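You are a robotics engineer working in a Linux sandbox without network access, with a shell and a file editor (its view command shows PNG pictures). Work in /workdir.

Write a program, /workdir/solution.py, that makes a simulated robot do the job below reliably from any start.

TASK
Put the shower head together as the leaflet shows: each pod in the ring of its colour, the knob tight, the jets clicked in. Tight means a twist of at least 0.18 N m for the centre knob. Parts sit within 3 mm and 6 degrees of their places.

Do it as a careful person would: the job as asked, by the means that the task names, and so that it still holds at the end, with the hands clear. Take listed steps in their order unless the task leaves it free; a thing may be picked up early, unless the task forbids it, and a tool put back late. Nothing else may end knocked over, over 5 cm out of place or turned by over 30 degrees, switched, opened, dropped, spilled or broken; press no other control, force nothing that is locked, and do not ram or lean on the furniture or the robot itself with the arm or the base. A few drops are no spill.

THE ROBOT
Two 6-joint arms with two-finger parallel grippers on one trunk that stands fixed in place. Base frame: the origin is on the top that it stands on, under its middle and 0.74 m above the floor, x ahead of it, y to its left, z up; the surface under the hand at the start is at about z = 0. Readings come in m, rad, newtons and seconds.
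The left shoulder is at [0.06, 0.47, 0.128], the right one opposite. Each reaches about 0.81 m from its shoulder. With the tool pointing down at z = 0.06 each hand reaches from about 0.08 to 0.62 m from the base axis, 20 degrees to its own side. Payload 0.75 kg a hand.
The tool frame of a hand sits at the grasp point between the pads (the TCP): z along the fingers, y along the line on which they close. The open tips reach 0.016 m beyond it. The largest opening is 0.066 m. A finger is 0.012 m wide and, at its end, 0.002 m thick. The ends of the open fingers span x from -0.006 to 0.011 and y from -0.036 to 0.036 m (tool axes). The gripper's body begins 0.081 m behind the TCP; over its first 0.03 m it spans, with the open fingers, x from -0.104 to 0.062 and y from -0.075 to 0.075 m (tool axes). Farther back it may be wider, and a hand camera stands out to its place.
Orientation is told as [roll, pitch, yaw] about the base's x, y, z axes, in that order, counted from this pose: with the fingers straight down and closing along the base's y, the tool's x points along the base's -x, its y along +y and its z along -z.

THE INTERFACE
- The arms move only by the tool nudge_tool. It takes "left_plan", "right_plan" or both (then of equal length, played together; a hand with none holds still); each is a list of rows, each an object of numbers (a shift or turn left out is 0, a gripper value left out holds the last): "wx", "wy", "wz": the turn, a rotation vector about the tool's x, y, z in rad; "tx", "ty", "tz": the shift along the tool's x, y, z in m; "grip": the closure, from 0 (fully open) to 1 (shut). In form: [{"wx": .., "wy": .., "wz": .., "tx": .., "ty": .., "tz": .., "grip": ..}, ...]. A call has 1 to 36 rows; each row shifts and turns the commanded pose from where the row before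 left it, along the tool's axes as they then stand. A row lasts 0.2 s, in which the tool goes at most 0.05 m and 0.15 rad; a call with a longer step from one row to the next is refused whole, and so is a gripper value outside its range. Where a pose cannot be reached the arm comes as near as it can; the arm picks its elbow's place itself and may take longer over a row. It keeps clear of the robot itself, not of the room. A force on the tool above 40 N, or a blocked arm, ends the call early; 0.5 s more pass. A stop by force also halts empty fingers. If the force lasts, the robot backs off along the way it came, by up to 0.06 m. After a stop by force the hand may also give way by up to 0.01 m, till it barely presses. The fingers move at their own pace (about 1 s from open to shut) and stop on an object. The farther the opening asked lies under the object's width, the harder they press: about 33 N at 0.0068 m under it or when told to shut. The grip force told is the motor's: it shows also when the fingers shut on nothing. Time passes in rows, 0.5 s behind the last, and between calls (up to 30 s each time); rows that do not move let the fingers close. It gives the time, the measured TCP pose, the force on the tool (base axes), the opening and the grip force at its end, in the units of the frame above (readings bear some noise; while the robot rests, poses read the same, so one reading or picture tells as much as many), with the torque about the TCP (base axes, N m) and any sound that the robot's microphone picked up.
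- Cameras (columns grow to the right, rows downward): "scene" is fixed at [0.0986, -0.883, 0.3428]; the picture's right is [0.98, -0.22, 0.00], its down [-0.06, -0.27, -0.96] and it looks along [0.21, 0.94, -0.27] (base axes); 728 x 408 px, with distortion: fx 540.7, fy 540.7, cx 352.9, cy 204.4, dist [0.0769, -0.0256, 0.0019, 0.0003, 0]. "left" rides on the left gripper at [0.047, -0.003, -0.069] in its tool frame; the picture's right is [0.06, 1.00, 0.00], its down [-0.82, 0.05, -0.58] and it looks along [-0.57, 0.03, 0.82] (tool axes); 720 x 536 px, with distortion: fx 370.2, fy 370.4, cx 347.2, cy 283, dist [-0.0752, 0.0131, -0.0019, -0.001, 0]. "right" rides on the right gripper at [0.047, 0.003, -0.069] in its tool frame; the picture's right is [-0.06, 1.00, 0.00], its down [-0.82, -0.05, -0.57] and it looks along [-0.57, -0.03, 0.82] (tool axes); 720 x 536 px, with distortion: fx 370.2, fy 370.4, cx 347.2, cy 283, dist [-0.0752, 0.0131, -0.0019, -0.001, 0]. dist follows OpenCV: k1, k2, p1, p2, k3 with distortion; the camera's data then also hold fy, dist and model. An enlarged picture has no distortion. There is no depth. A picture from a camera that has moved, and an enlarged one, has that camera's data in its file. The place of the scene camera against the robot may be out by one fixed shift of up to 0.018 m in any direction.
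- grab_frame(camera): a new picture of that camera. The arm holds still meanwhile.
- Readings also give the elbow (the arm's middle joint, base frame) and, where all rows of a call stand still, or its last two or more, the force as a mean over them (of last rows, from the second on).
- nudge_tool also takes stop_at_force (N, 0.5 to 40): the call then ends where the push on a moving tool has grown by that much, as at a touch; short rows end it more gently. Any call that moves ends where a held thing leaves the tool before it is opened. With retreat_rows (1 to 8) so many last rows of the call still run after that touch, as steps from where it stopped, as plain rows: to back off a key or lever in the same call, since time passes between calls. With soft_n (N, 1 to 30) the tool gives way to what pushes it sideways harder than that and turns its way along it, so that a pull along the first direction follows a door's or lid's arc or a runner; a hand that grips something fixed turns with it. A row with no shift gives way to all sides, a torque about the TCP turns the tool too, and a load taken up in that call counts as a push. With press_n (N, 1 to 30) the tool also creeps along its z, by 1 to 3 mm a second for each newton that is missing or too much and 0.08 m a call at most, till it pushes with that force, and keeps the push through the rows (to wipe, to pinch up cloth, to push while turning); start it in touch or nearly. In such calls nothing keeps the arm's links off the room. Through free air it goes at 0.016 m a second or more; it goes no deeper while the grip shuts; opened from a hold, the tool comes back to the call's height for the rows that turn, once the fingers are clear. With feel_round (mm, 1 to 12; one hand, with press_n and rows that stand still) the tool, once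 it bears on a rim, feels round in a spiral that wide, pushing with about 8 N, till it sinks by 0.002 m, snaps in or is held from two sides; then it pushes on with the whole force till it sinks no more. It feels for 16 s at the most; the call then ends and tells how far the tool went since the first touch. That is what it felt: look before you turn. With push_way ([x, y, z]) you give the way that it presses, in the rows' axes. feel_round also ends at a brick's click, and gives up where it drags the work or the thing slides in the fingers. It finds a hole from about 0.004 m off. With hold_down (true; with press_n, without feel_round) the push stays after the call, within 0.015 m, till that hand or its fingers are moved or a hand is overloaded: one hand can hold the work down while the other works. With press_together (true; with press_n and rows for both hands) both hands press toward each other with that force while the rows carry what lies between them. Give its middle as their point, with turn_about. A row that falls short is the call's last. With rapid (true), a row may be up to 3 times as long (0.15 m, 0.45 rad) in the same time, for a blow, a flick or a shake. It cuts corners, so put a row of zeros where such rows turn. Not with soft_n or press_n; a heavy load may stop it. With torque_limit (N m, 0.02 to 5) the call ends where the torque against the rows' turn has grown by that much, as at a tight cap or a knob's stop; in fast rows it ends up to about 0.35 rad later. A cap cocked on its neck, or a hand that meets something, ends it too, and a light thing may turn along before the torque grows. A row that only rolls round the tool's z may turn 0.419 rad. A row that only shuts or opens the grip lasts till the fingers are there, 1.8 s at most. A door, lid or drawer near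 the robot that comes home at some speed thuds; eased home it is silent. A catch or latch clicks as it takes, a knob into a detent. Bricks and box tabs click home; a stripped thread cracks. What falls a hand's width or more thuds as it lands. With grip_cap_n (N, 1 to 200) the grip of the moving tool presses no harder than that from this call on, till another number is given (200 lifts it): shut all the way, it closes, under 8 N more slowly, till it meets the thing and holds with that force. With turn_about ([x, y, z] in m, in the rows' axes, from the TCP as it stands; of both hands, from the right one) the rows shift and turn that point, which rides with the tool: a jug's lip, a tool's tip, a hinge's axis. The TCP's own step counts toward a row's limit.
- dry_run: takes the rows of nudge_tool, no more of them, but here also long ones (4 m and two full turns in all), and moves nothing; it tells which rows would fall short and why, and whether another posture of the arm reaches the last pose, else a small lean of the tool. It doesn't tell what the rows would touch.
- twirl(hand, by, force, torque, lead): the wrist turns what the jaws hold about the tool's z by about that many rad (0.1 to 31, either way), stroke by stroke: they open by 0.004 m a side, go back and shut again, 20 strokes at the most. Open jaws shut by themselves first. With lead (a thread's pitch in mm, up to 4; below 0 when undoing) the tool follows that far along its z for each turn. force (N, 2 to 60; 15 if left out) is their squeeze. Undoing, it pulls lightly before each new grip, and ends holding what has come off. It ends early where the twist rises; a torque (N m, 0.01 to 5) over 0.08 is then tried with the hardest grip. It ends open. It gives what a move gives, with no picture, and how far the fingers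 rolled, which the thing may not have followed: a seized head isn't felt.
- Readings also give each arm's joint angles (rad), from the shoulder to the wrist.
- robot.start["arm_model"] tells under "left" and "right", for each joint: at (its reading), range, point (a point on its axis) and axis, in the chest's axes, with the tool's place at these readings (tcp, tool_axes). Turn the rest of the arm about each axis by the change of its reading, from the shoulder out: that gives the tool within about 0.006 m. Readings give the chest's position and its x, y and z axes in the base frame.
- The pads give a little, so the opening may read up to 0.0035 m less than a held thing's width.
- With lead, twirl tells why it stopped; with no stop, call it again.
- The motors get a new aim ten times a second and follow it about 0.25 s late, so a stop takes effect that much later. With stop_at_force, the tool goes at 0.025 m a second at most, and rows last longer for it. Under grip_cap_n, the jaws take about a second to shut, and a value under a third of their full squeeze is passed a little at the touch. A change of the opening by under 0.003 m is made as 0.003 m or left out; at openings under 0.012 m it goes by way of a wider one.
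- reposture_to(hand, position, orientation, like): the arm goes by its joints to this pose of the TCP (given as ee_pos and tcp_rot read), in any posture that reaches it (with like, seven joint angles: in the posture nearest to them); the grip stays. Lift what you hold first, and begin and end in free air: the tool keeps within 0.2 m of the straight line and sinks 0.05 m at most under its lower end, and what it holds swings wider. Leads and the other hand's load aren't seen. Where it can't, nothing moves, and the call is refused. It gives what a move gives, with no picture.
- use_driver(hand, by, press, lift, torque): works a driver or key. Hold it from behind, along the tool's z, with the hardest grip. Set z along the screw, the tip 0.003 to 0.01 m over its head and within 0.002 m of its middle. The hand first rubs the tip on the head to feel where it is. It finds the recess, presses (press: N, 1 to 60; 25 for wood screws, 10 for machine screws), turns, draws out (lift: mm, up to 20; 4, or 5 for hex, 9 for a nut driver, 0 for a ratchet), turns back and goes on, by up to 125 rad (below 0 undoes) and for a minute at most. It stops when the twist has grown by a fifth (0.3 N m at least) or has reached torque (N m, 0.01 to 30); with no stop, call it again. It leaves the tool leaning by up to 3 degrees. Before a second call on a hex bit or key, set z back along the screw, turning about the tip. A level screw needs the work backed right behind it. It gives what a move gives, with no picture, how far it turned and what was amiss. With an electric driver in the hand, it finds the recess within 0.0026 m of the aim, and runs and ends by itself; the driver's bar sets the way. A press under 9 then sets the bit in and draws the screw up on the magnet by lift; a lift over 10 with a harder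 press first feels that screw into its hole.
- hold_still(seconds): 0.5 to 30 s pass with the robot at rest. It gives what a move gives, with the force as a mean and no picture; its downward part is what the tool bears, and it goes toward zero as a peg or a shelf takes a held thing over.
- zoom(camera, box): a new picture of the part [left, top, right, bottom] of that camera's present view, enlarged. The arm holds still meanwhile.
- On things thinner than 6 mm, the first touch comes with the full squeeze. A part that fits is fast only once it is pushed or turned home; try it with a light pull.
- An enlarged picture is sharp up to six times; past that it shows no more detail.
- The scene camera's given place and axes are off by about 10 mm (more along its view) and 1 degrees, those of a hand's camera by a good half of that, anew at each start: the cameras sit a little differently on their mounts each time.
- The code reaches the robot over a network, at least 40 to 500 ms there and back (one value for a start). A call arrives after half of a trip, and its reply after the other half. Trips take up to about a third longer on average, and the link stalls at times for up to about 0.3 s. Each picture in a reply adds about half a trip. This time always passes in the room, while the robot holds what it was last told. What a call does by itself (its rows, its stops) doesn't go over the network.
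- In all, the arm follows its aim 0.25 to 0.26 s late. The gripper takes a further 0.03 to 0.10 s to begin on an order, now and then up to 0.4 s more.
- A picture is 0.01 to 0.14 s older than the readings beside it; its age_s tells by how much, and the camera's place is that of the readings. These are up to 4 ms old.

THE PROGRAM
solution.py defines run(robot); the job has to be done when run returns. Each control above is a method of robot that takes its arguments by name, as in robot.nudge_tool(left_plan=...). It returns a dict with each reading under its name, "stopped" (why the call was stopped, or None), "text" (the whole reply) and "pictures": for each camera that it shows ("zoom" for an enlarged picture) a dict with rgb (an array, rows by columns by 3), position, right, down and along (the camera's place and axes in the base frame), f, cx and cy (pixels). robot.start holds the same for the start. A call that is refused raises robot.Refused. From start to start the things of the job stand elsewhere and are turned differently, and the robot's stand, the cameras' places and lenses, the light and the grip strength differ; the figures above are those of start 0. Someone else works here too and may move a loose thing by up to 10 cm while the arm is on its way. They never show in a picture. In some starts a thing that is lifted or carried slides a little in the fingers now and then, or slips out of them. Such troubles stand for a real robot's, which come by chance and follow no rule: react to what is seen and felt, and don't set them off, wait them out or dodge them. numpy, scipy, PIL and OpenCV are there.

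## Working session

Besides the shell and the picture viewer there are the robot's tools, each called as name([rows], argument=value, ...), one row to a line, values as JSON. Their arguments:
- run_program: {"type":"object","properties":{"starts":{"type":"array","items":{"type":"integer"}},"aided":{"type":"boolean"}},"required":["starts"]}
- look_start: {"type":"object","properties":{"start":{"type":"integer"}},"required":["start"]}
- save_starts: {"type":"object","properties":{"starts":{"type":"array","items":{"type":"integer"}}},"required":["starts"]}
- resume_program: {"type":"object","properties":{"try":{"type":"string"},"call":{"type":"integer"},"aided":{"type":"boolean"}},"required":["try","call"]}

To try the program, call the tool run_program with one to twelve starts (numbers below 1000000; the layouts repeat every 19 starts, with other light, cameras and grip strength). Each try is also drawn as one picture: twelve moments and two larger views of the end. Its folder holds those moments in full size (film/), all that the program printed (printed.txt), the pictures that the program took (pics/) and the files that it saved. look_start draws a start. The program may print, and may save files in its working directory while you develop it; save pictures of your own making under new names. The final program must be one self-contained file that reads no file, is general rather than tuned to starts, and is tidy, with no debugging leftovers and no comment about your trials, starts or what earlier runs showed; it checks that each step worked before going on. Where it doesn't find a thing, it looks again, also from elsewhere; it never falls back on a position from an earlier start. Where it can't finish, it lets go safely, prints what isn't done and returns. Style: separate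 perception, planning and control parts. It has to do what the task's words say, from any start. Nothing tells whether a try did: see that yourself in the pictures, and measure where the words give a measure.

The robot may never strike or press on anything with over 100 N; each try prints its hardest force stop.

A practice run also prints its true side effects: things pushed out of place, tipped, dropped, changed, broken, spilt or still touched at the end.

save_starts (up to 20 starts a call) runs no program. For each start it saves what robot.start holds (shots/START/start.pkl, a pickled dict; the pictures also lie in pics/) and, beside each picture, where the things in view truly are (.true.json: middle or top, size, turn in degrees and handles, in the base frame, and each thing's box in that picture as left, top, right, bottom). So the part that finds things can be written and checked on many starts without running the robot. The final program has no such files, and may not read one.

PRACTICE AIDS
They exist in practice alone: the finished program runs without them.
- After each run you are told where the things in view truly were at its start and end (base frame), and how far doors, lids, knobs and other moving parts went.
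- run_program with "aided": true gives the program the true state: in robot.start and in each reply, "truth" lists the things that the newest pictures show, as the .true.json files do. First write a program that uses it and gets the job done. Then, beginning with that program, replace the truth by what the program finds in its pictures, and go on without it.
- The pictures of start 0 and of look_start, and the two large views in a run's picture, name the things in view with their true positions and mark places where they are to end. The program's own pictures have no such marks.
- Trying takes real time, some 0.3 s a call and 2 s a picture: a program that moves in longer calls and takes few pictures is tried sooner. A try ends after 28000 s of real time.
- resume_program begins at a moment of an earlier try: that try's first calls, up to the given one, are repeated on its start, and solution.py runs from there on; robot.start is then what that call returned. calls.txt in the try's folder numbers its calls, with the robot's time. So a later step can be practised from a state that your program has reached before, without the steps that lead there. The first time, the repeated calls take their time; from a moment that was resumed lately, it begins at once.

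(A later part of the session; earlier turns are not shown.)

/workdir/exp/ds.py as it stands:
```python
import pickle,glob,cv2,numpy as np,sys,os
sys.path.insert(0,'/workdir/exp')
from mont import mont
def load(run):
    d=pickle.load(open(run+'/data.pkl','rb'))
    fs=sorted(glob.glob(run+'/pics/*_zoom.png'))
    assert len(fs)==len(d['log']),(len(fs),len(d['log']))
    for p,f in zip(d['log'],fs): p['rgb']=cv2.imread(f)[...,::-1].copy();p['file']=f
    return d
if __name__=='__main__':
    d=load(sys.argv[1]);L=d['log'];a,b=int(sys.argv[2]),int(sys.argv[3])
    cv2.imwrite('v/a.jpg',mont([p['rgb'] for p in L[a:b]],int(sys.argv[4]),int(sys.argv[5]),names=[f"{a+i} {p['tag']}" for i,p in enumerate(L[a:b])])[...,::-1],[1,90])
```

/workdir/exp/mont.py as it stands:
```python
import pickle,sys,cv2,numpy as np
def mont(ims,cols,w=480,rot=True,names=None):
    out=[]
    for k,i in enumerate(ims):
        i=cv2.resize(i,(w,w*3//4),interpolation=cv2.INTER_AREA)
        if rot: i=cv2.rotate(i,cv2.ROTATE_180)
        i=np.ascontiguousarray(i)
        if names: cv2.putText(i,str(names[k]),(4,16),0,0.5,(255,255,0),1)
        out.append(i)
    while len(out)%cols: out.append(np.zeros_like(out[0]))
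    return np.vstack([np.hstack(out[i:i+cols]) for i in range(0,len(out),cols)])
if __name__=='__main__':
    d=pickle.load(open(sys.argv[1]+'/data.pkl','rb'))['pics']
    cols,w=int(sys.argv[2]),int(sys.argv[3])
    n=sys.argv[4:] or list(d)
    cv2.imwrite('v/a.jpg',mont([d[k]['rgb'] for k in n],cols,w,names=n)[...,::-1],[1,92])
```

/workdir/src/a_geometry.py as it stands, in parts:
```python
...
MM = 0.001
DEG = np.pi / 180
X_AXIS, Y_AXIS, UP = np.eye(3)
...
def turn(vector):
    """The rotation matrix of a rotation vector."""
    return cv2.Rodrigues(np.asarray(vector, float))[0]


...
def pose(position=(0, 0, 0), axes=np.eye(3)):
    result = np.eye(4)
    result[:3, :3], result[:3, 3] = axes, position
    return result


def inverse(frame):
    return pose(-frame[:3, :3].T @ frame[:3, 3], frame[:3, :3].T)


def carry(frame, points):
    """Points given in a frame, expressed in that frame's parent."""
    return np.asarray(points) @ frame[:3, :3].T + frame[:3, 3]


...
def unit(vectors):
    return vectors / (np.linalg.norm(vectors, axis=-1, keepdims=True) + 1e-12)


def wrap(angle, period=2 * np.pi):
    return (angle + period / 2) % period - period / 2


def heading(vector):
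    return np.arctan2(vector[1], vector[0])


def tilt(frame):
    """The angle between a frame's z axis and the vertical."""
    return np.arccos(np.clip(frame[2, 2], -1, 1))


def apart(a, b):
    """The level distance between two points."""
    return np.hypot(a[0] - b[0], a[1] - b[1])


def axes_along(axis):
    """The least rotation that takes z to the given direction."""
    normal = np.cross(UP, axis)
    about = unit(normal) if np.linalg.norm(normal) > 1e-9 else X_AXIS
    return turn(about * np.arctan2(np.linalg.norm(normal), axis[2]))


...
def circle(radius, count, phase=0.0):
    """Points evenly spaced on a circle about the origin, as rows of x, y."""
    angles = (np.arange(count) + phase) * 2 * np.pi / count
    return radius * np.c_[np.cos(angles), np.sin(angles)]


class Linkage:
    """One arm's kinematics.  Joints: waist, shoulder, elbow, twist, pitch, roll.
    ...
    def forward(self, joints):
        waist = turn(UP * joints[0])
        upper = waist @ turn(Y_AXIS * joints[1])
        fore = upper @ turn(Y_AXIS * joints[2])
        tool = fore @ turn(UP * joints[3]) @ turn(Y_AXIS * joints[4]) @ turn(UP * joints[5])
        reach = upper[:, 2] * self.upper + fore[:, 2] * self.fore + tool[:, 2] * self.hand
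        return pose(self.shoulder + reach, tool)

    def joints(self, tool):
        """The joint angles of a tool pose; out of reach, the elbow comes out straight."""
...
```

View /workdir/v/a.jpg

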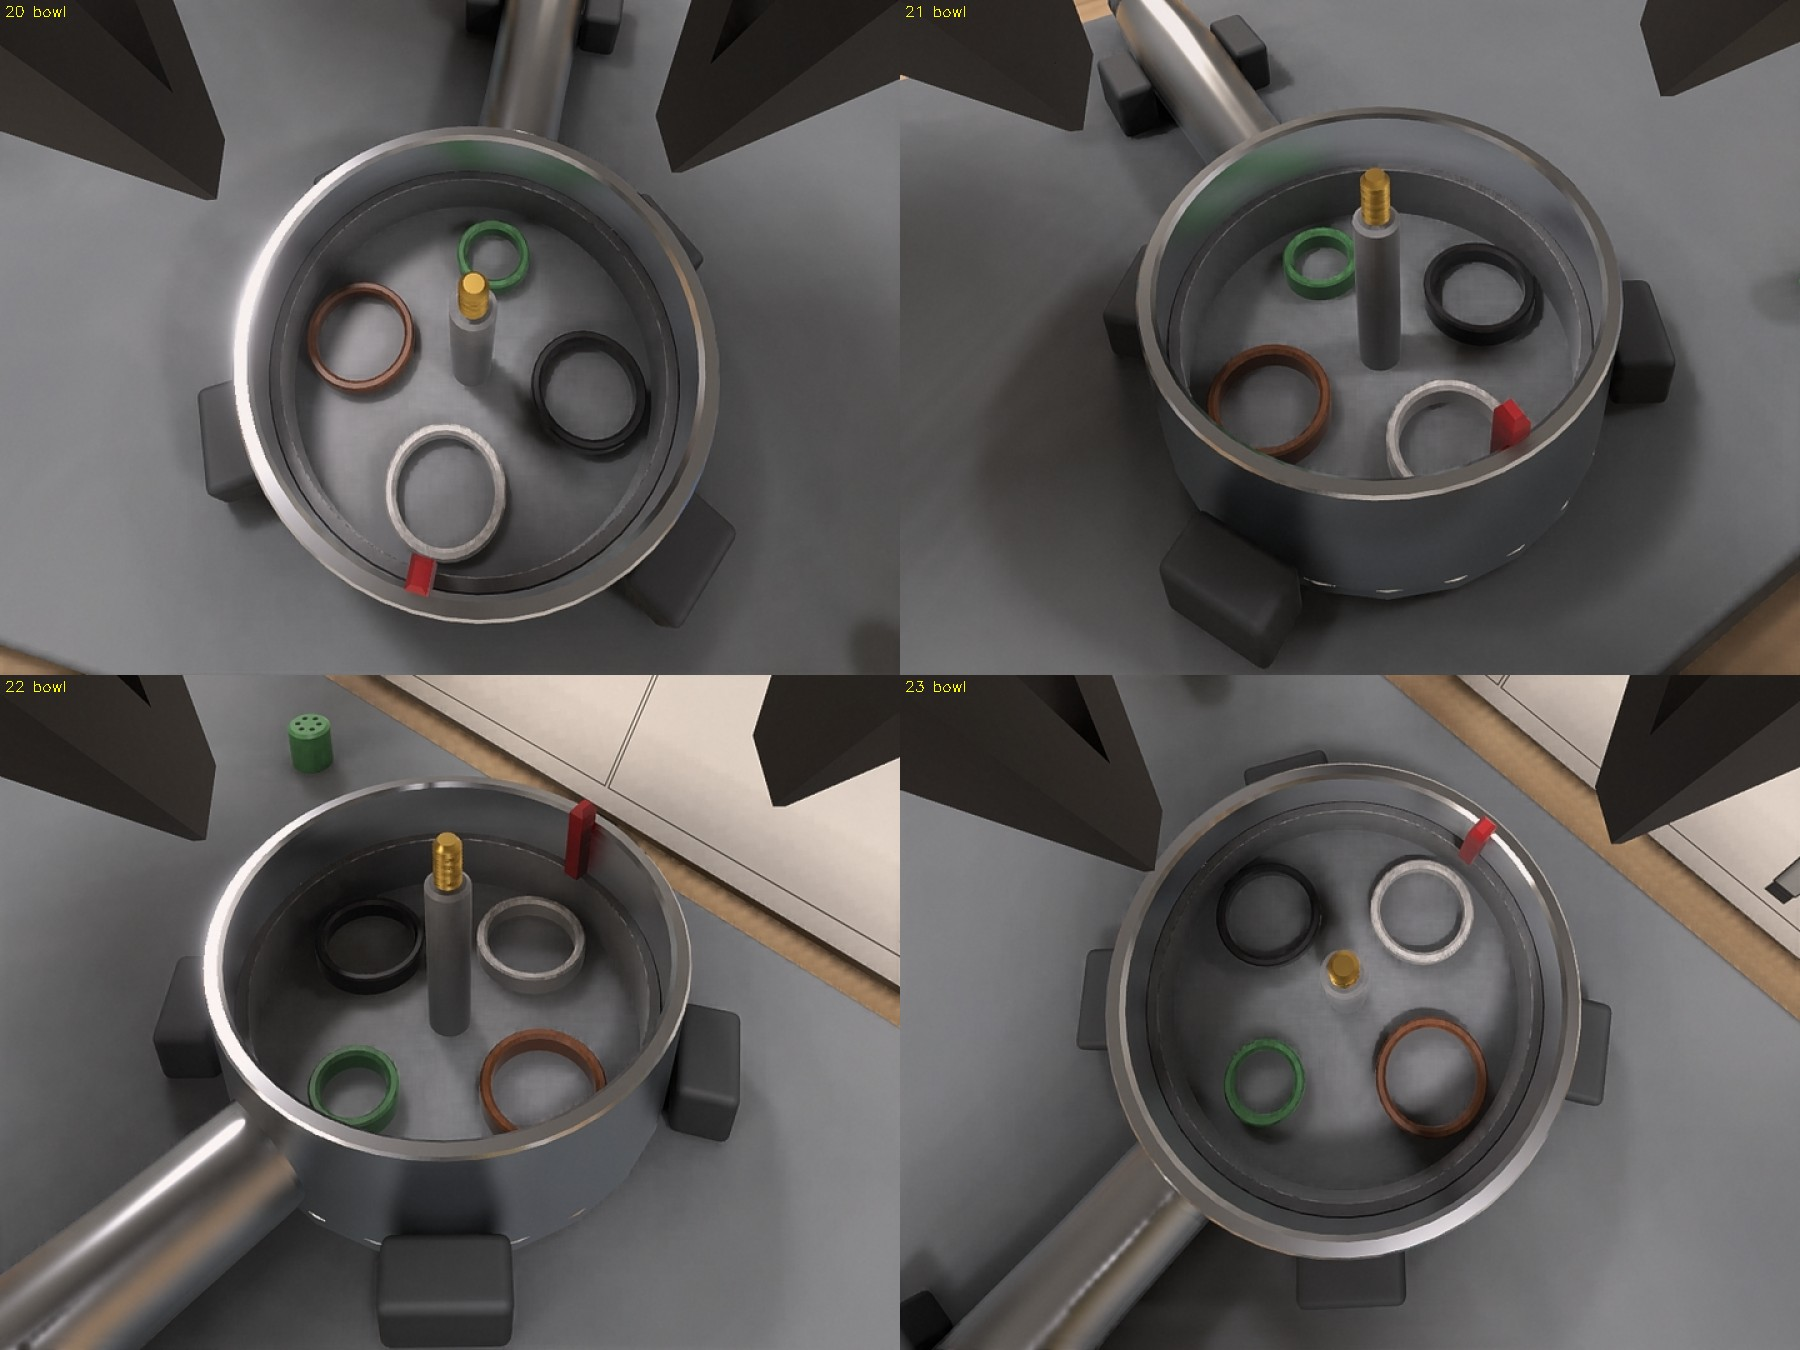

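```bash
cd /workdir && python3 - <<'EOF'
import sys;sys.path.insert(0,'exp')
from ds import *
d=load('runs/007_start1');L=d['log']
p=L[12];print({k:v for k,v in p.items() if k not in('rgb','truth','reading')});print(p['truth'])
print(d['mount'])
ims=[];names=[]
for r,tags in (('007_start1',['mineral bead pod']),('007_start5',['clay bead pod']),('007_start15',['carbon bead pod']),('007_start11',['centre knob']),('007_start0',['carbon bead pod']),('007_start9',['mineral bead pod'])):
    for p in load('runs/'+r)['log']:
        if p['tag'] in tags: ims.append(p['rgb'][70:470,93:627]);names.append(r[4:]+p['tag'])
cv2.imwrite('v/a.jpg',mont(ims,4,450,names=names)[...,::-1],[1,90])
EOF
```

```text
{'position': array([ 0.4887, -0.277 ,  0.2149]), 'right': array([-0.0289, -0.9994,  0.0168]), 'down': array([-0.6153,  0.031 ,  0.7877]), 'along': array([-0.7878,  0.0124, -0.6159]), 'f': 824.4, 'cx': 349.9, 'cy': 593.4, 'age_s': 0.047, 'tag': 'spray plate', 'side': 'right', 'n': 31, 'gap': 0.066, 'file': 'runs/007_start1/pics/037_zoom.png'}
[{'name': 'clay bead pod', 'centre': [0.229, 0.204, 0.02], 'size': [0.022, 0.022, 0.016], 'yaw': 124.0, 'tilt': 0, 'foot_top_z': [0.012, 0.028]}, {'name': 'mineral bead pod', 'centre': [0.192, 0.089, 0.008], 'size': [0.022, 0.022, 0.016], 'yaw': 20.0, 'tilt': 180, 'foot_top_z': [0.0, 0.016]}, {'name': 'carbon bead pod', 'centre': [0.191, 0.161, 0.008], 'size': [0.022, 0.022, 0.016], 'yaw': -8.0, 'tilt': 0, 'foot_top_z': [0.0, 0.016]}, {'name': 'flow limiter', 'centre': [0.412, -0.185, 0.02], 'size': [0.014, 0.014, 0.016], 'yaw': -135.0, 'tilt': 0, 'foot_top_z': [0.012, 0.028]}, {'name': 'channel plate', 'centre': [0.382, 0.218, 0.02], 'size': [0.094, 0.094, 0.016], 'yaw': -54.0, 'tilt': 0, 'foot_top_z': [0.012, 0.028]}, {'name': 'massage rotor',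 'centre': [0.326, 0.032, 0.018], 'size': [0.046, 0.046, 0.011], 'yaw': -173.0, 'tilt': 0, 'foot_top_z': [0.012, 0.023]}, {'name': 'spray plate', 'centre': [0.367, -0.28, 0.019], 'size': [0.104, 0.104, 0.014], 'yaw': 153.0, 'tilt': 0, 'foot_top_z': [0.012, 0.026]}, {'name': 'jet nozzle', 'centre': [0.325, 0.111, 0.02], 'size': [0.013, 0.013, 0.015], 'yaw': 97.0, 'tilt': 0, 'foot_top_z': [0.012, 0.027]}, {'name': 'jet nozzle', 'centre': [0.272, -0.166, 0.02], 'size': [0.013, 0.013, 0.015], 'yaw': -58.0, 'tilt': 0, 'foot_top_z': [0.012, 0.027]}, {'name': 'jet nozzle', 'centre': [0.275, -0.3, 0.022], 'size': [0.013, 0.013, 0.015], 'yaw': -90.0, 'tilt': 0, 'foot_top_z': [0.014, 0.029]}, {'name': 'jet nozzle', 'centre': [0.275, -0.345, 0.022], 'size': [0.013, 0.013, 0.015], 'yaw': -90.0, 'tilt': 0, 'foot_top_z': [0.014, 0.029]}, {'name': 'centre knob', 'centre': [0.337, -0.387, 0.021], 'size': [0.03, 0.03, 0.017], 'yaw': -13.0, 'tilt': 0, 'foot_top_z': [0.012, 0.029]}, {'name': 'small yellow t-shirt', 'centre': [0.295, 0.417, 0.03], 'corners': [[0.39, 0.419, 0.026], [0.253, 0.513, 0.005], [0.19, 0.384, 0.005], [0.309, 0.341, 0.063]], 'top_z': 0.1, 'own_corners': [[0.241, 0.401, 0.001], [0.254, 0.463, 0.001], [0.277, 0.512, 0.001], [0.34, 0.399, 0.001]], 'lies_open': 0.21, 'neck': [0.283, 0.468, 0.033]}, {'name': 'shower head body', 'centre': [0.354, -0.07, 0.044], 'size': [0.104, 0.227, 0.064], 'yaw': -90.0, 'tilt': 0, 'foot_top_z': [0.012, 0.076]}, {'name': 'shower head parts board', 'centre': [0.36, -0.07, 0.015], 'size': [0.66, 0.27, 0.03], 'yaw': -90.0, 'tilt': 0, 'foot_top_z': [0.0, 0.03]}, {'name': 'shower head leaflet', 'centre': [0.616, 0.014, 0.133], 'size': [0.42, 0.193, 0.265], 'yaw': -91.0, 'tilt': 0, 'foot_top_z': [0.0, 0.265]}]
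{'left': array([[ 6.03155576e-02, -8.15340439e-01, -5.75773980e-01,
         4.85190517e-02],
       [ 9.98200918e-01,  4.97538247e-02,  3.43664267e-02,
        -2.96286167e-03],
       [ 5.39175257e-04, -5.76862978e-01,  8.16821549e-01,
        -6.85721742e-02],
       [ 0.00000000e+00,  0.00000000e+00,  0.00000000e+00,
         1.00000000e+00]]), 'right': array([[-5.86468639e-02, -8.15479455e-01, -5.75930183e-01,
         4.82860249e-02],
       [ 9.98220971e-01, -4.80394462e-02, -3.34829666e-02,
         2.81507723e-03],
       [-4.97867631e-04, -5.76900312e-01,  8.16842919e-01,
        -6.92851004e-02],
       [ 0.00000000e+00,  0.00000000e+00,  0.00000000e+00,
         1.00000000e+00]])}
```

View /workdir/v/a.jpg

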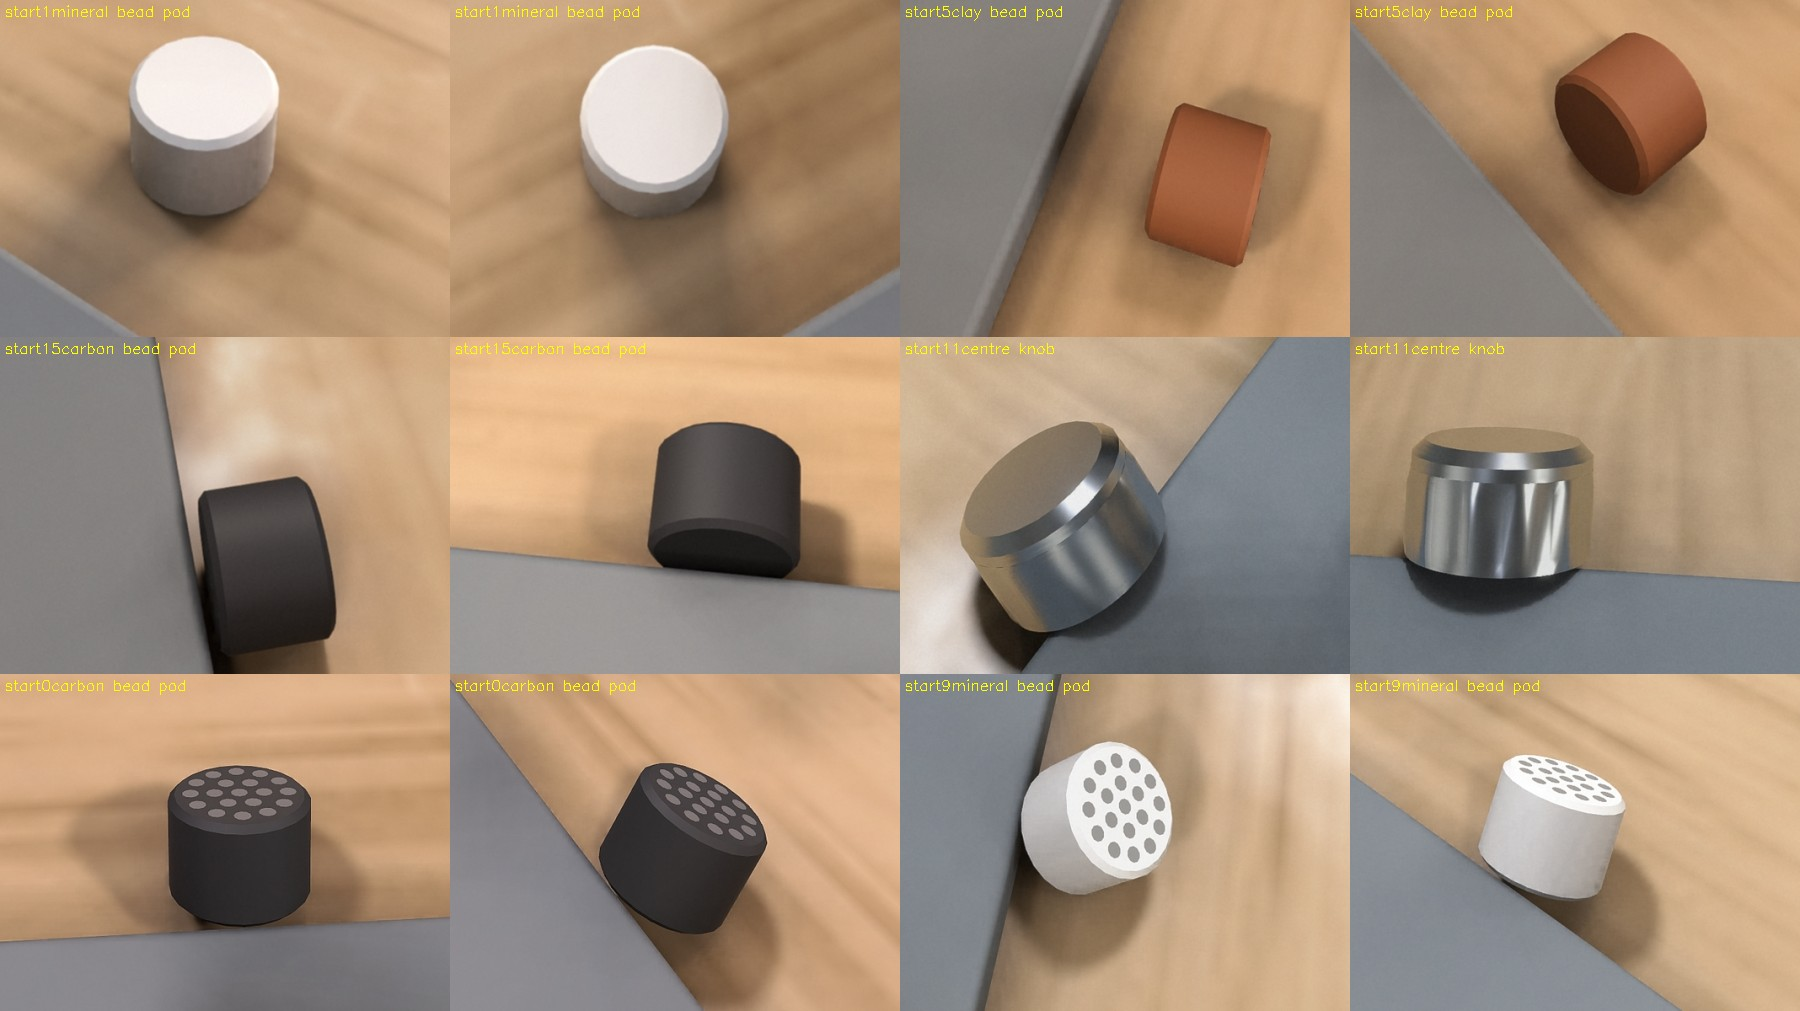

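```bash
cd /workdir && cat > src/b_shapes.py <<'EOF'


# =============================================================================
# The parts' shapes (in millimetres; z is the axis, and points up when fitted)
# =============================================================================

@dataclass
class Edges:
    """Points on a thing's edges, each with the direction of its edge."""

    points: np.ndarray
    tangents: np.ndarray

    def __add__(self, other):
        return Edges(np.vstack([self.points, other.points]), np.vstack([self.tangents, other.tangents]))

    def __getitem__(self, chosen):
        return Edges(self.points[chosen], self.tangents[chosen])

    def __len__(self):
        return len(self.points)

    def carried(self, frame):
        return Edges(carry(frame, self.points), self.tangents @ frame[:3, :3].T)


NO_EDGES = Edges(np.zeros((0, 3)), np.zeros((0, 3)))


def round_edges(radius, height, count, centres=((0, 0),)):
    """Level circles about each of the centres."""
    rim = circle(1.0, count, 0.5)
    points = (np.asarray(centres)[:, None] + radius * rim).reshape(-1, 2)
    tangents = np.tile(np.c_[-rim[:, 1], rim[:, 0], np.zeros(count)], (len(centres), 1))
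    return Edges(np.c_[points, np.full(len(points), height)] * MM, tangents)


def straight_edges(corners, step=0.7):
    """The lines from each corner to the next."""
    edges = NO_EDGES
    for start, end in zip(np.array(corners[:-1], float), np.array(corners[1:], float)):
        count = max(int(np.linalg.norm(end - start) / step), 1)
        points = start + np.outer((np.arange(count) + 0.5) / count, end - start)
        edges += Edges(points * MM, np.tile(unit(end - start), (count, 1)))
    return edges


def notch_edges(inner, outer, half_width, height):
    return straight_edges([(outer, -half_width, height), (inner, -half_width, height),
                           (inner, half_width, height), (outer, half_width, height)], 0.3)


class Shape:
    """A turned body, given by its profile of (radius, height), with marks on it.

    The marks repeat after `period` about the axis.  The origin is under the axis.
    """

    CELL = 0.1 * MM
    RAY_STEPS = np.geomspace(0.5 * MM, 0.11, 40)

    def __init__(self, profile, marks=NO_EDGES, period=2 * np.pi, unseen=()):
        self.profile = np.array(profile, float) * MM
        self.radius, self.height = self.profile.max(axis=0)
        self.middle = UP * self.height / 2
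        self.marks, self.period = marks, period
        self.step = self.radius / 12
        self.rims = sum((round_edges(r, z, int(2 * np.pi * r * MM / self.step) + 8)
                         for r, z in profile if r > 0 and (r, z) not in unseen), NO_EDGES)
        self.walls = np.array([(r, z) for (r, low), (r_next, high) in zip(self.profile, self.profile[1:])
                               if r == r_next and high > low
                               for z in np.arange(low + self.step / 2, high, self.step)])
        section = np.zeros((int(self.height / self.CELL) + 3, int(self.radius / self.CELL) + 3), np.uint8)
        cv2.fillPoly(section, [np.round(self.profile / self.CELL + (0, 1)).astype(np.int32)], 1)
        self.section = cv2.erode(section, np.ones((3, 3), np.uint8)) > 0

    def contains(self, points):
        rows = np.clip(np.round(points[..., 2] / self.CELL + 1), 0, len(self.section) - 1)
        columns = np.minimum(np.round(np.hypot(points[..., 0], points[..., 1]) / self.CELL), self.section.shape[1] - 1)
        return self.section[rows.astype(int), columns.astype(int)]

    def hides(self, points, eye):
        """Which points this body hides from the eye, all in its own frame."""
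        rays = unit(eye - points)
        return self.contains(points[:, None] + rays[:, None] * self.RAY_STEPS[:, None]).any(axis=1)

    def outline(self, eye):
        """The rims, and the lines along which the eye grazes the walls."""
        edges = self.rims
        radii, heights = self.walls[self.walls[:, 0] < np.hypot(eye[0], eye[1])].T
        for side in (-1, 1):
            angles = heading(eye) + side * np.arccos(radii / np.hypot(eye[0], eye[1]))
            edges += Edges(np.c_[radii * np.cos(angles), radii * np.sin(angles), heights], np.tile(UP, (len(radii), 1)))
        return edges


def spray_plate_marks():
    holes = circle(JET_CIRCLE / MM, 4, 0.5)
    dots = np.vstack([circle(radius, count, 0.5) for radius, count in ((19, 16), (27, 20), (36, 28), (46, 36))])
    clear = np.linalg.norm(dots[:, None] - np.vstack([holes, (49, 0)]), axis=2).min(axis=1) > 7.5
    return round_edges(1.0, 4, 6, dots[clear]) + round_edges(4.5, 4, 16, holes) + notch_edges(42, 52, 2.7, 4)


def rotor_marks():
    vane = straight_edges([(14, -0.8, 11), (23, -0.8, 11), (23, 0.8, 11), (14, 0.8, 11)], 1.5)
    return sum((vane.carried(pose(axes=turn(UP * k * np.pi / 6))) for k in range(12)), NO_EDGES)


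JET_CIRCLE = 34 * MM

POD = Shape([(0, 0), (10, 0), (11, 1), (11, 15), (10, 16), (0, 16)],
            round_edges(1.2, 16, 8, np.vstack([(0, 0), circle(4, 6), circle(7.6, 12)])), np.pi / 3)
LIMITER = Shape([(0, 0), (6, 0), (7, 1), (7, 15), (6, 16), (0, 16)], round_edges(1, 16, 8, circle(3.7, 6)), np.pi / 3)
JET = Shape([(0, 0), (3, 0), (3.75, 0.8), (3.75, 5), (6.5, 5), (6.5, 14), (5.5, 15), (0, 15)], round_edges(1.5, 15, 20), 0)
KNOB = Shape([(0, 0), (15, 0), (15, 15), (13, 17), (0, 17)], period=0)
ROTOR = Shape([(11, 0), (14, 0), (14, 11), (11, 11)], rotor_marks(), np.pi / 6)
CHANNEL_PLATE = Shape([(6, 0), (47, 0), (47, 3), (9.5, 3), (9.5, 16), (6, 16)],
                      round_edges(2.5, 3, 16, circle(36, 12)[1:]) + notch_edges(42, 47, 2.7, 3))
SPRAY_PLATE = Shape([(6, 0), (52, 0), (52, 4), (12, 4), (12, 14), (6, 14)], spray_plate_marks())
BOWL = Shape([(0, 0), (52, 0), (52, 38), (48, 38), (48, 24), (44, 24), (44, 4), (5.5, 4), (5.5, 54), (3, 54), (3, 64), (0, 64)])
EOF
cat > src/c_sight.py <<'EOF'


# =============================================================================
# Perception: pictures
# =============================================================================

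class Calibration:
    """How an arm truly stands against its readings: joint offsets, then the camera's shift and turn."""

    SPREAD = np.r_[np.full(6, 2 * DEG), np.full(3, 6 * MM), np.full(3, 0.5 * DEG)]

    def __init__(self, linkage, mount):
        self.linkage, self.given_mount = linkage, mount
        self.errors = np.zeros(12)

    @property
    def offsets(self):
        return self.errors[:6]

    @property
    def mount(self):
        return pose(self.given_mount[:3, 3] + self.errors[6:9], turn(self.errors[9:]) @ self.given_mount[:3, :3])

    def tool(self, joints):
        return self.linkage.forward(joints + self.offsets)

    def camera(self, joints):
        return self.tool(joints) @ self.mount


def given_camera(picture):
    axes = np.array([picture["right"], picture["down"], picture["along"]]).T
    return pose(picture["position"], Rotation.from_matrix(axes).as_matrix())


def finger_corners(gap):
    """The corners of each finger in the tool frame."""
    one = np.array([(x, gap / 2 + y, z) for z, xs, ys in ((0.016, (-0.005, 0.005), (0, 0.0015)),
                                                         (-0.045, (-0.023, 0.02), (0.004, 0.027)))
                    for x in xs for y in ys])
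    return one, one * (1, -1, 1)


class View:
    """An enlarged picture of a hand camera, with the arm's joint readings."""

    DIRECTIONS = 12
    FAINT = 0.012
    TONES = np.array([[0.3, 0.5, 0.2], [1.2, -1.2, 0.0], [0.5, 0.5, -1.0]], np.float32)

    def __init__(self, picture, calibration, gap):
        self.calibration, self.gap = calibration, gap
        self.joints = calibration.linkage.joints(given_camera(picture) @ inverse(calibration.given_mount))
        self.focal, self.centre = picture["f"], np.array([picture["cx"], picture["cy"]])
        self.rgb = picture["rgb"]
        self.tones = cv2.GaussianBlur(cv2.transform(np.log(self.rgb.astype(np.float32) + 20), self.TONES), (0, 0), 1.0)
        self.layers = {}
        self.update()
        self.open = np.ones(self.rgb.shape[:2], np.uint8)
        for corners in finger_corners(gap):
            hull = cv2.convexHull(self.project(carry(self.tool, corners)).astype(np.int32))
            cv2.fillConvexPoly(self.open, hull, 0)
        self.open = cv2.erode(self.open, np.ones((3, 3), np.uint8), iterations=int(self.focal / 120), borderValue=1)
        self.open[[0, -1]] = self.open[:, [0, -1]] = 0

    def update(self):
        """Take up the calibration as it now stands."""
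        self.tool = self.calibration.tool(self.joints)
        self.camera = self.tool @ self.calibration.mount
        self.eye = self.camera[:3, 3]

    def project(self, points):
        local = (points - self.eye) @ self.camera[:3, :3]
        return self.focal * local[..., :2] / np.maximum(local[..., 2:], MM) + self.centre

    def rays(self, pixels):
        flat = (pixels - self.centre) / self.focal
        return unit(np.concatenate([flat, np.ones_like(flat[..., :1])], axis=-1) @ self.camera[:3, :3].T)

    def on_level(self, pixels, height):
        rays = self.rays(pixels)
        return self.eye + rays * (height - self.eye[2]) / np.minimum(rays[..., 2:], -1e-3)

    def scale(self, point):
        """Pixels to the metre at a point."""
        return self.focal / max((point - self.eye) @ self.camera[:3, 2], MM)

    def at(self, image, pixels):
        columns, rows = np.clip(np.round(pixels), 0, np.array(image.shape[1::-1]) - 1).astype(int).T
        return image[rows.T, columns.T]

    def shows(self, points):
        return self.at(self.open, self.project(points)) > 0

    def trace(self, edges):
        """Where edges fall in the picture, and their normals there."""
        pixels = self.project(edges.points)
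        along = unit(self.project(edges.points + edges.tangents * 0.1 * MM) - pixels)
        return pixels, along[:, ::-1] * (1, -1)

    def clearness(self, slope):
        """How surely a slope of tone is an edge, from 0 to 1."""
        return slope**2 / (slope**2 + self.FAINT**2)

    def edge_layers(self, cell):
        """For each direction, a map of the picture's edges in cells of so many pixels."""
        if not self.layers:
            across, down = (cv2.Sobel(self.tones, cv2.CV_32F, *order, scale=1 / 8) for order in ((1, 0), (0, 1)))
            a, b = (across**2 - down**2).sum(axis=2), 2 * (across * down).sum(axis=2)
            slope, angle = np.hypot(a, b) ** 0.5, np.arctan2(b, a) / 2
            rows, columns = np.indices(slope.shape, np.float32)
            sides = [cv2.remap(slope, columns + k * np.cos(angle), rows + k * np.sin(angle), cv2.INTER_LINEAR) for k in (-1, 1)]
            rows, columns = np.nonzero((slope >= np.maximum(*sides)) & (slope > self.FAINT / 2) & (self.open > 0))
            self.layers[0] = rows, columns, angle[rows, columns], self.clearness(slope[rows, columns])
        if cell not in self.layers:
            rows, columns, angles, strength = self.layers[0]
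            layers = np.zeros((self.DIRECTIONS, *(np.array(self.open.shape) // cell + 1)), np.float32)
            for k, layer in enumerate(layers):
                aligned = np.exp(-(wrap(angles - k * np.pi / self.DIRECTIONS, np.pi) / (16 * DEG)) ** 2)
                np.maximum.at(layer, (rows // cell, columns // cell), strength * aligned)
                layer[:] = np.minimum(2 * cv2.GaussianBlur(layer, (0, 0), 0.8), 1)
                layer -= cv2.blur(layer, (11, 11)) / 2
            self.layers[cell] = layers
        return self.layers[cell]

    def votes(self, edges, cell, reach):
        """How well the edges match when shifted by up to `reach` cells each way."""
        layers = self.edge_layers(cell)
        pixels, normals = self.trace(edges)
        directions = np.round(np.arctan2(normals[:, 1], normals[:, 0]) / np.pi * self.DIRECTIONS).astype(int)
        total = np.zeros((2 * reach + 1, 2 * reach + 1), np.float32)
        for k, (column, row) in zip(directions % self.DIRECTIONS, ((pixels + 0.5) // cell - reach).astype(int)):
            window = layers[k, max(row, 0):max(row + len(total), 0), max(column, 0):max(column + len(total), 0)]
            top, left = max(-row, 0), max(-column, 0)
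            total[top:top + window.shape[0], left:left + window.shape[1]] += window
        return total

    def nearest_edges(self, pixels, normals, spread):
        """For each pixel, the way along its normal to the likeliest edge, and that edge's worth."""
        reach = int(2.5 * spread) + 3
        steps = np.arange(-reach, reach + 1)
        line = pixels[:, None] + normals[:, None] * steps[:, None]
        aside = 1.2 * normals[:, None, ::-1] * (1, -1)
        left, middle, right = (cv2.remap(self.tones, (line + k * aside).astype(np.float32), None, cv2.INTER_LINEAR,
                                         borderMode=cv2.BORDER_REPLICATE) for k in (-1, 0, 1))
        profile = (left + middle + right) / 3
        slope = np.linalg.norm(profile[:, 2:] - profile[:, :-2], axis=2) / 2
        crosswise = np.linalg.norm(left - right, axis=2)[:, 2:-2] / 2.4
        before, peak, after = slope[:, :-2], slope[:, 1:-1], slope[:, 2:]
        ways = steps[2:-2] + np.clip((after - before) / (2 * (2 * peak - before - after) + 1e-9), -0.5, 0.5)
        worth = (peak >= np.maximum(before, after)) * self.clearness(np.maximum(peak - 1.5 * crosswise, 0))
        worth *= np.exp(-(ways / spread) ** 2 / 2)
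        best = np.arange(len(pixels)), worth.argmax(axis=1)
        return ways[best], worth[best]


# =============================================================================
# Perception: fitting a shape to pictures
# =============================================================================

@dataclass
class Body:
    """A shape at a pose."""

    shape: Shape
    frame: np.ndarray
    score: float = 0.0

    @property
    def middle(self):
        return carry(self.frame, self.shape.middle)

    @property
    def axis(self):
        return self.frame[:3, 2]

    def moved(self, change):
        """Shifted by change[:3] and turned about its middle by change[3:]."""
        axes = turn(change[3:]) @ self.frame[:3, :3]
        return body_at(self.shape, self.middle + change[:3], axes)

    def hides(self, points, eye):
        back = inverse(self.frame)
        return self.shape.hides(carry(back, points), carry(back, eye))

    def edges(self, view, outline=True, marks=True, covers=()):
        """The edges, in the shape's frame, that the view should show."""
        eye = carry(inverse(self.frame), view.eye)
        edges = (self.shape.outline(eye) if outline else NO_EDGES) + (self.shape.marks if marks else NO_EDGES)
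        points = carry(self.frame, edges.points)
        seen = view.shows(points) & ~self.shape.hides(edges.points, eye)
        for cover in covers:
            seen &= ~cover.hides(points, view.eye)
        return edges[seen]


def body_at(shape, middle, axes=np.eye(3)):
    return Body(shape, pose(middle - axes @ shape.middle, axes))


@dataclass
class Matches:
    """Points of a shape, each paired with an edge line in one view."""

    view: View
    points: np.ndarray
    pixels: np.ndarray
    normals: np.ndarray
    worth: np.ndarray

    def misses(self, frame):
        """The weighted distances from the lines, in metres at the body."""
        gaps = ((self.view.project(carry(frame, self.points)) - self.pixels) * self.normals).sum(axis=1)
        return gaps * np.sqrt(self.worth) / self.view.scale(frame[:3, 3])


def match(body, view, spread, **which):
    edges = body.edges(view, **which)
    pixels, normals = view.trace(edges.carried(body.frame))
    ways, worth = np.zeros((2, len(edges)))
    if len(edges):
        ways, worth = view.nearest_edges(pixels, normals, max(spread * view.scale(body.middle), 0.8))
    return Matches(view, edges.points, pixels + ways[:, None] * normals, normals, worth)


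def agreement(body, views, spread=0.3 * MM, **which):
    """The share of a body's edges that the views bear out."""
    worth = np.concatenate([match(body, view, spread, **which).worth for view in views])
    return worth.sum() / (len(worth) + 10)


def refine(body, views, spreads, tilting=True, **which):
    """Draw a body onto the edges near it, looking less far each round."""
    units = np.r_[np.ones(3), np.full(3, 1 / body.shape.radius)]
    free = np.r_[1, 1, 1, tilting, tilting, tilting or which.get("marks", True)].astype(bool)
    for spread in spreads:
        matches = [match(body, view, spread * MM, **which) for view in views]

        def misses(change):
            frame = body.moved(change * units).frame
            return np.concatenate([found.misses(frame) for found in matches])

        now = misses(np.zeros(6))
        slopes = np.array([(misses(step * 1e-5) - now) / 1e-5 for step in np.eye(6)[free]])
        change = np.zeros(6)
        change[free] = -np.linalg.solve(slopes @ slopes.T + 0.02 * np.eye(free.sum()), slopes @ now)
        body = body.moved(np.clip(change, -5 * spread * MM, 5 * spread * MM) * units)
    return body


def best_shift(body, views, shifts, cell, **which):
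    """The body moved by whichever of the shifts matches the views' edges best."""
    total, count = np.zeros(len(shifts)), 10
    for view in views:
        edges = body.edges(view, **which).carried(body.frame)
        size = max(int(round(cell * view.scale(body.middle))), 1)
        cells = np.round((view.project(body.middle + shifts) - view.project(body.middle)) / size).astype(int)
        reach = min(np.abs(cells).max(), 150)
        total += view.at(view.votes(edges, size, reach), cells + reach)
        count += len(edges)
    best = body.moved(np.r_[shifts[total.argmax()], 0, 0, 0])
    best.score = total.max() / count
    return best


def best_spin(body, views, covers=()):
    """The body turned about its axis to where its marks match best."""
    marks = body.shape.marks
    if not body.shape.period:
        return body
    cell = body.shape.step / 6
    spins = np.arange(0, body.shape.period, cell / np.hypot(*marks.points[:, :2].T).max())
    total = np.zeros(len(spins))
    for view in views:
        size = max(int(round(cell * view.scale(body.middle))), 1)
        layers = view.edge_layers(size)
        for k, spin in enumerate(spins):
            pixels, normals = view.trace(marks.carried(body.frame @ pose(axes=turn(UP * spin))))
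            directions = np.round(np.arctan2(normals[:, 1], normals[:, 0]) / np.pi * view.DIRECTIONS).astype(int)
            columns, rows = np.clip((pixels + 0.5) // size, 0, np.array(layers.shape[:0:-1]) - 1).astype(int).T
            total[k] += layers[directions % view.DIRECTIONS, rows, columns].sum()
    return body.moved(np.r_[0, 0, 0, body.axis * spins[total.argmax()]])


def shift_grid(reach, step, heights=(0.0,)):
    level = np.arange(-round(reach / step), round(reach / step) + 1) * step
    return np.stack(np.meshgrid(level, level, heights), axis=-1).reshape(-1, 3)
EOF
cat > exp/dev.py <<'EOF'
import sys,glob,time,pickle,os
sys.path.insert(0,'/workdir/exp')
for _f in sorted(glob.glob('/workdir/src/[a-z]_*.py')): exec(compile(open(_f).read(),_f,'exec'))
from ds import load,mont
np.set_printoptions(precision=2,suppress=True,linewidth=200)
RUNS=['runs/006_start14']+['runs/007_start%d'%k for k in(0,1,2,3,5,9,11,13,15,16)]
def cals(d):
    return {h:Calibration(Linkage(d['start']['arm_model'][h],np.array(d['start']['chest position'])),d['mount'][h]) for h in('left','right')}
def views(d,C,tag,side=None):
    out=[]
    for p in d['log']:
        if p['tag']==tag and side in(None,p['side']):
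            v=View(p,C[p['side']],p['gap']);v.p=p;out.append(v)
    return out
def truth(p,name,near=None):
    t=[t for t in p['truth'] if t['name']==name]
    if not t: return None
    return t[0] if near is None else min(t,key=lambda t:apart(t['centre'],near))
def draw(view,bodies,k=1,mask=True,**which):
    im=cv2.resize(view.rgb,None,fx=k,fy=k,interpolation=cv2.INTER_CUBIC)
    if mask:
        c,_=cv2.findContours(cv2.resize(view.open,None,fx=k,fy=k,interpolation=0),cv2.RETR_LIST,cv2.CHAIN_APPROX_SIMPLE);cv2.drawContours(im,c,-1,(255,0,255),1)
    for b in bodies:
        m=match(b,view,0.3*MM,**which)
        for (u,v),w in zip((view.project(carry(b.frame,m.points))+.5)*k-.5,m.worth):
            cv2.circle(im,(int(u*16),int(v*16)),20,(0,255,0) if w>0.4 else (255,0,0),-1,cv2.LINE_AA,4)
    return im
def show(ims,cols,w,names=None,f='v/a.jpg'): cv2.imwrite(f,mont(ims,cols,w,names=names)[...,::-1],[1,90])
EOF
cat > exp/t1.py <<'EOF'
from dev import *
def lone(shape,view,near):
    ray=unit(near-view.eye);side=axes_along(ray)
    c=[best_shift(body_at(shape,near+ray*d),[view],shift_grid(0.04,1.5*MM)@side.T,1.5*MM,marks=False) for d in np.arange(-0.03,0.031,0.006)]
    c=[refine(b,[view],[3,2,2,1.5,1,1,.7,.5],marks=False) for b in sorted(c,key=lambda b:-b.score)[:3]]
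    b=max(c,key=lambda b:agreement(b,[view],marks=False))
    b=refine(best_spin(b,[view]),[view],[.7,.5,.5,.3,.3,.2])
    return b
d=load(RUNS[0]);C=cals(d);ims=[]
for tag,S in(('spray plate',SPRAY_PLATE),('channel plate',CHANNEL_PLATE)):
  for v in views(d,C,tag):
    t0=time.time();t=truth(v.p,tag);b=lone(S,v,np.array(t['centre']))
    print(tag,(b.middle-t['centre'])*1000,'tilt %.1f yaw %.1f'%(tilt(b.frame)/DEG,heading(b.frame[:3,0])/DEG-t['yaw']),'%.2f %.2f'%(agreement(b,[v],marks=False),agreement(b,[v],outline=False)),'%.1fs'%(time.time()-t0))
    ims.append(draw(v,[b],2))
show([ims[0],ims[3],ims[8],ims[14]],2,960)
EOF
PYTHONPATH=exp python3 exp/t1.py
```

```text
Traceback (most recent call last):
  File "/workdir/exp/t1.py", line 1, in <module>
    from dev import *
  File "/workdir/exp/dev.py", line 3, in <module>
    for _f in sorted(glob.glob('/workdir/src/[a-z]_*.py')): exec(compile(open(_f).read(),_f,'exec'))
                                                            ~~~~^^^^^^^^^^^^^^^^^^^^^^^^^^^^^^^^^^^^
  File "/workdir/src/a_geometry.py", line 9, in <module>
    import cv2
ModuleNotFoundError: No module named 'cv2'
```

View /workdir/v/a.jpg

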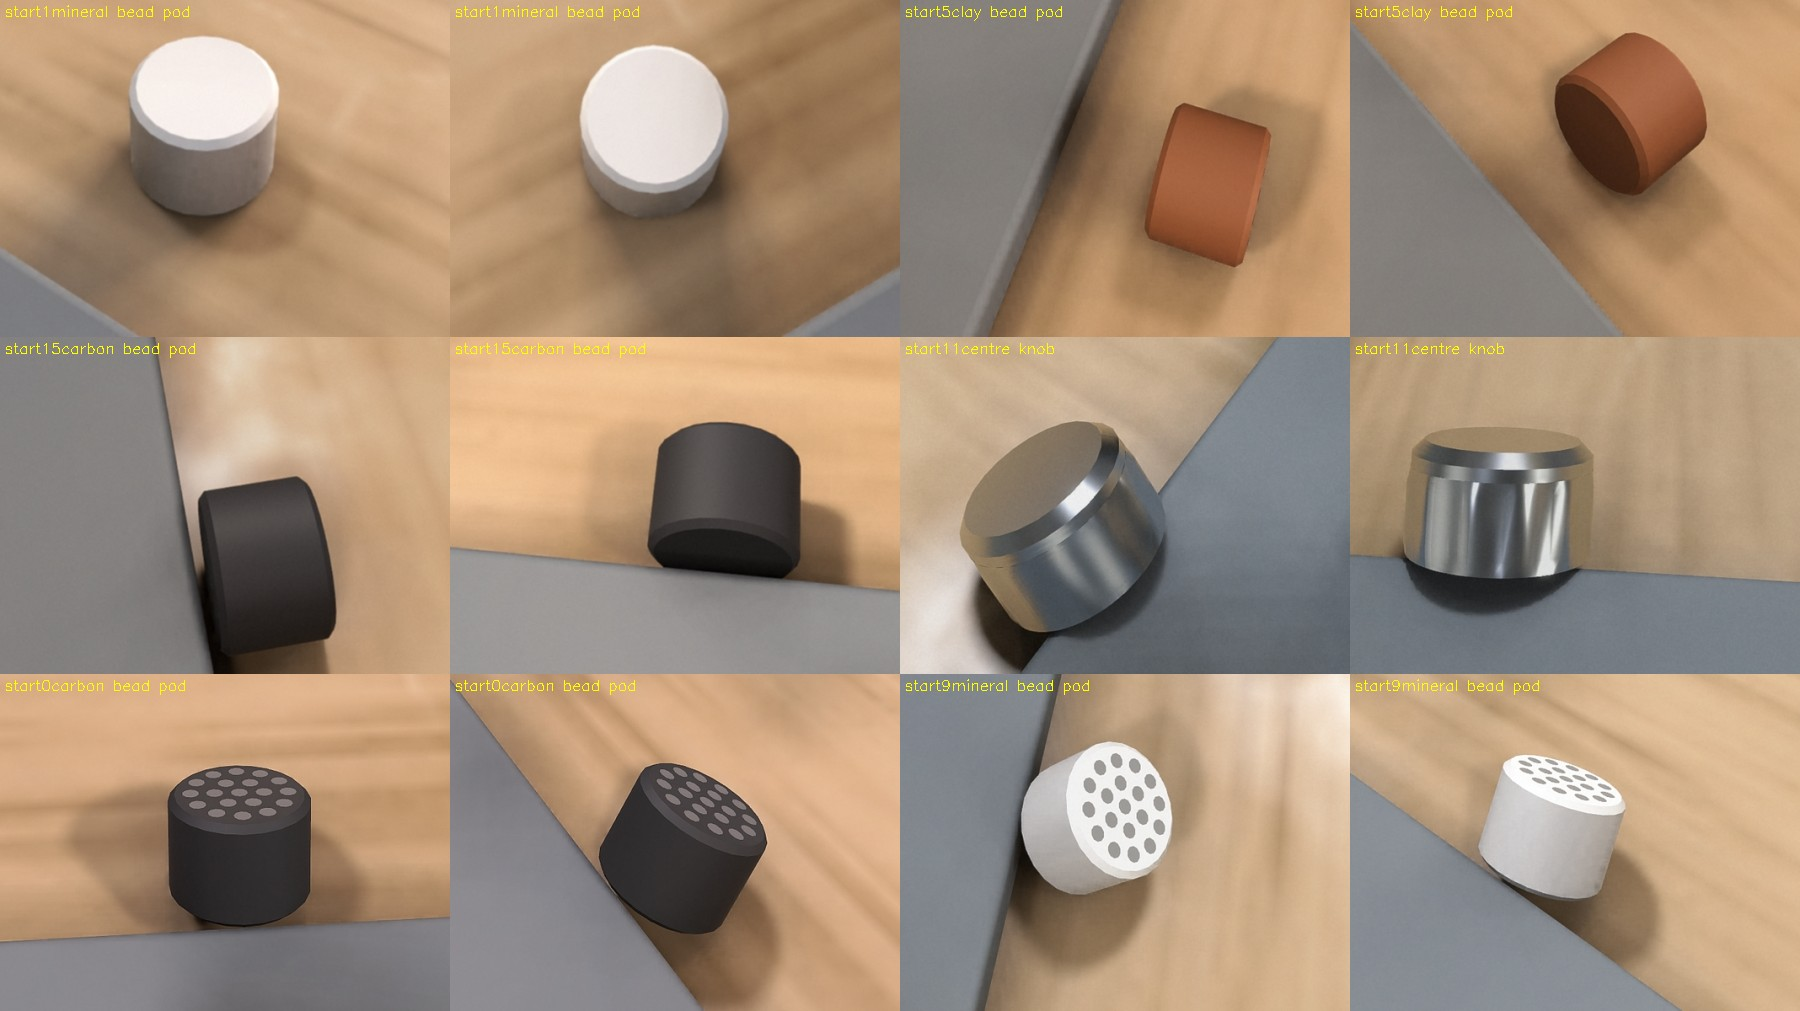

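```bash
cd /workdir && rm v/a.jpg; python3 exp/t1.py
```

```text
spray plate [-7.64  7.98 -4.7 ] tilt 0.7 yaw 87.1 0.69 0.85 0.2s
spray plate [-6.34  6.99 -7.17] tilt 1.9 yaw 87.4 0.63 0.84 0.2s
spray plate [ 9.82  9.11 -0.99] tilt 1.0 yaw 86.9 0.67 0.85 0.2s
spray plate [11.35  4.12 -1.2 ] tilt 1.6 yaw 87.0 0.70 0.86 0.2s
spray plate [ 7.5   3.51 -9.82] tilt 1.5 yaw 87.3 0.65 0.84 0.2s
spray plate [ 5.6  -3.08 -3.42] tilt 1.7 yaw 87.5 0.72 0.85 0.2s
spray plate [-3.97 -2.57 -6.41] tilt 0.8 yaw 87.0 0.66 0.83 0.2s
spray plate [-7.81 -1.58 -5.7 ] tilt 1.0 yaw 87.4 0.72 0.84 0.2s
channel plate [ -4.46   6.76 -10.83] tilt 2.1 yaw 92.3 0.68 0.20 0.3s
channel plate [ -0.18  -0.02 -12.28] tilt 2.7 yaw 93.1 0.68 0.15 0.3s
channel plate [ -0.95   8.35 -14.1 ] tilt 2.2 yaw 93.0 0.70 0.13 0.3s
channel plate [ -0.56   3.93 -16.24] tilt 2.9 yaw 85.9 0.70 0.08 0.3s
channel plate [ -2.89  -0.55 -12.3 ] tilt 2.8 yaw 92.8 0.67 0.12 0.3s
channel plate [ -4.35   4.03 -12.24] tilt 2.4 yaw 92.5 0.68 0.11 0.3s
channel plate [-5.96 -6.31 -5.39] tilt 3.2 yaw 91.8 0.69 0.16 0.3s
channel plate [ -1.4    6.42 -16.13] tilt 1.4 yaw 93.7 0.66 0.13 0.3s
```

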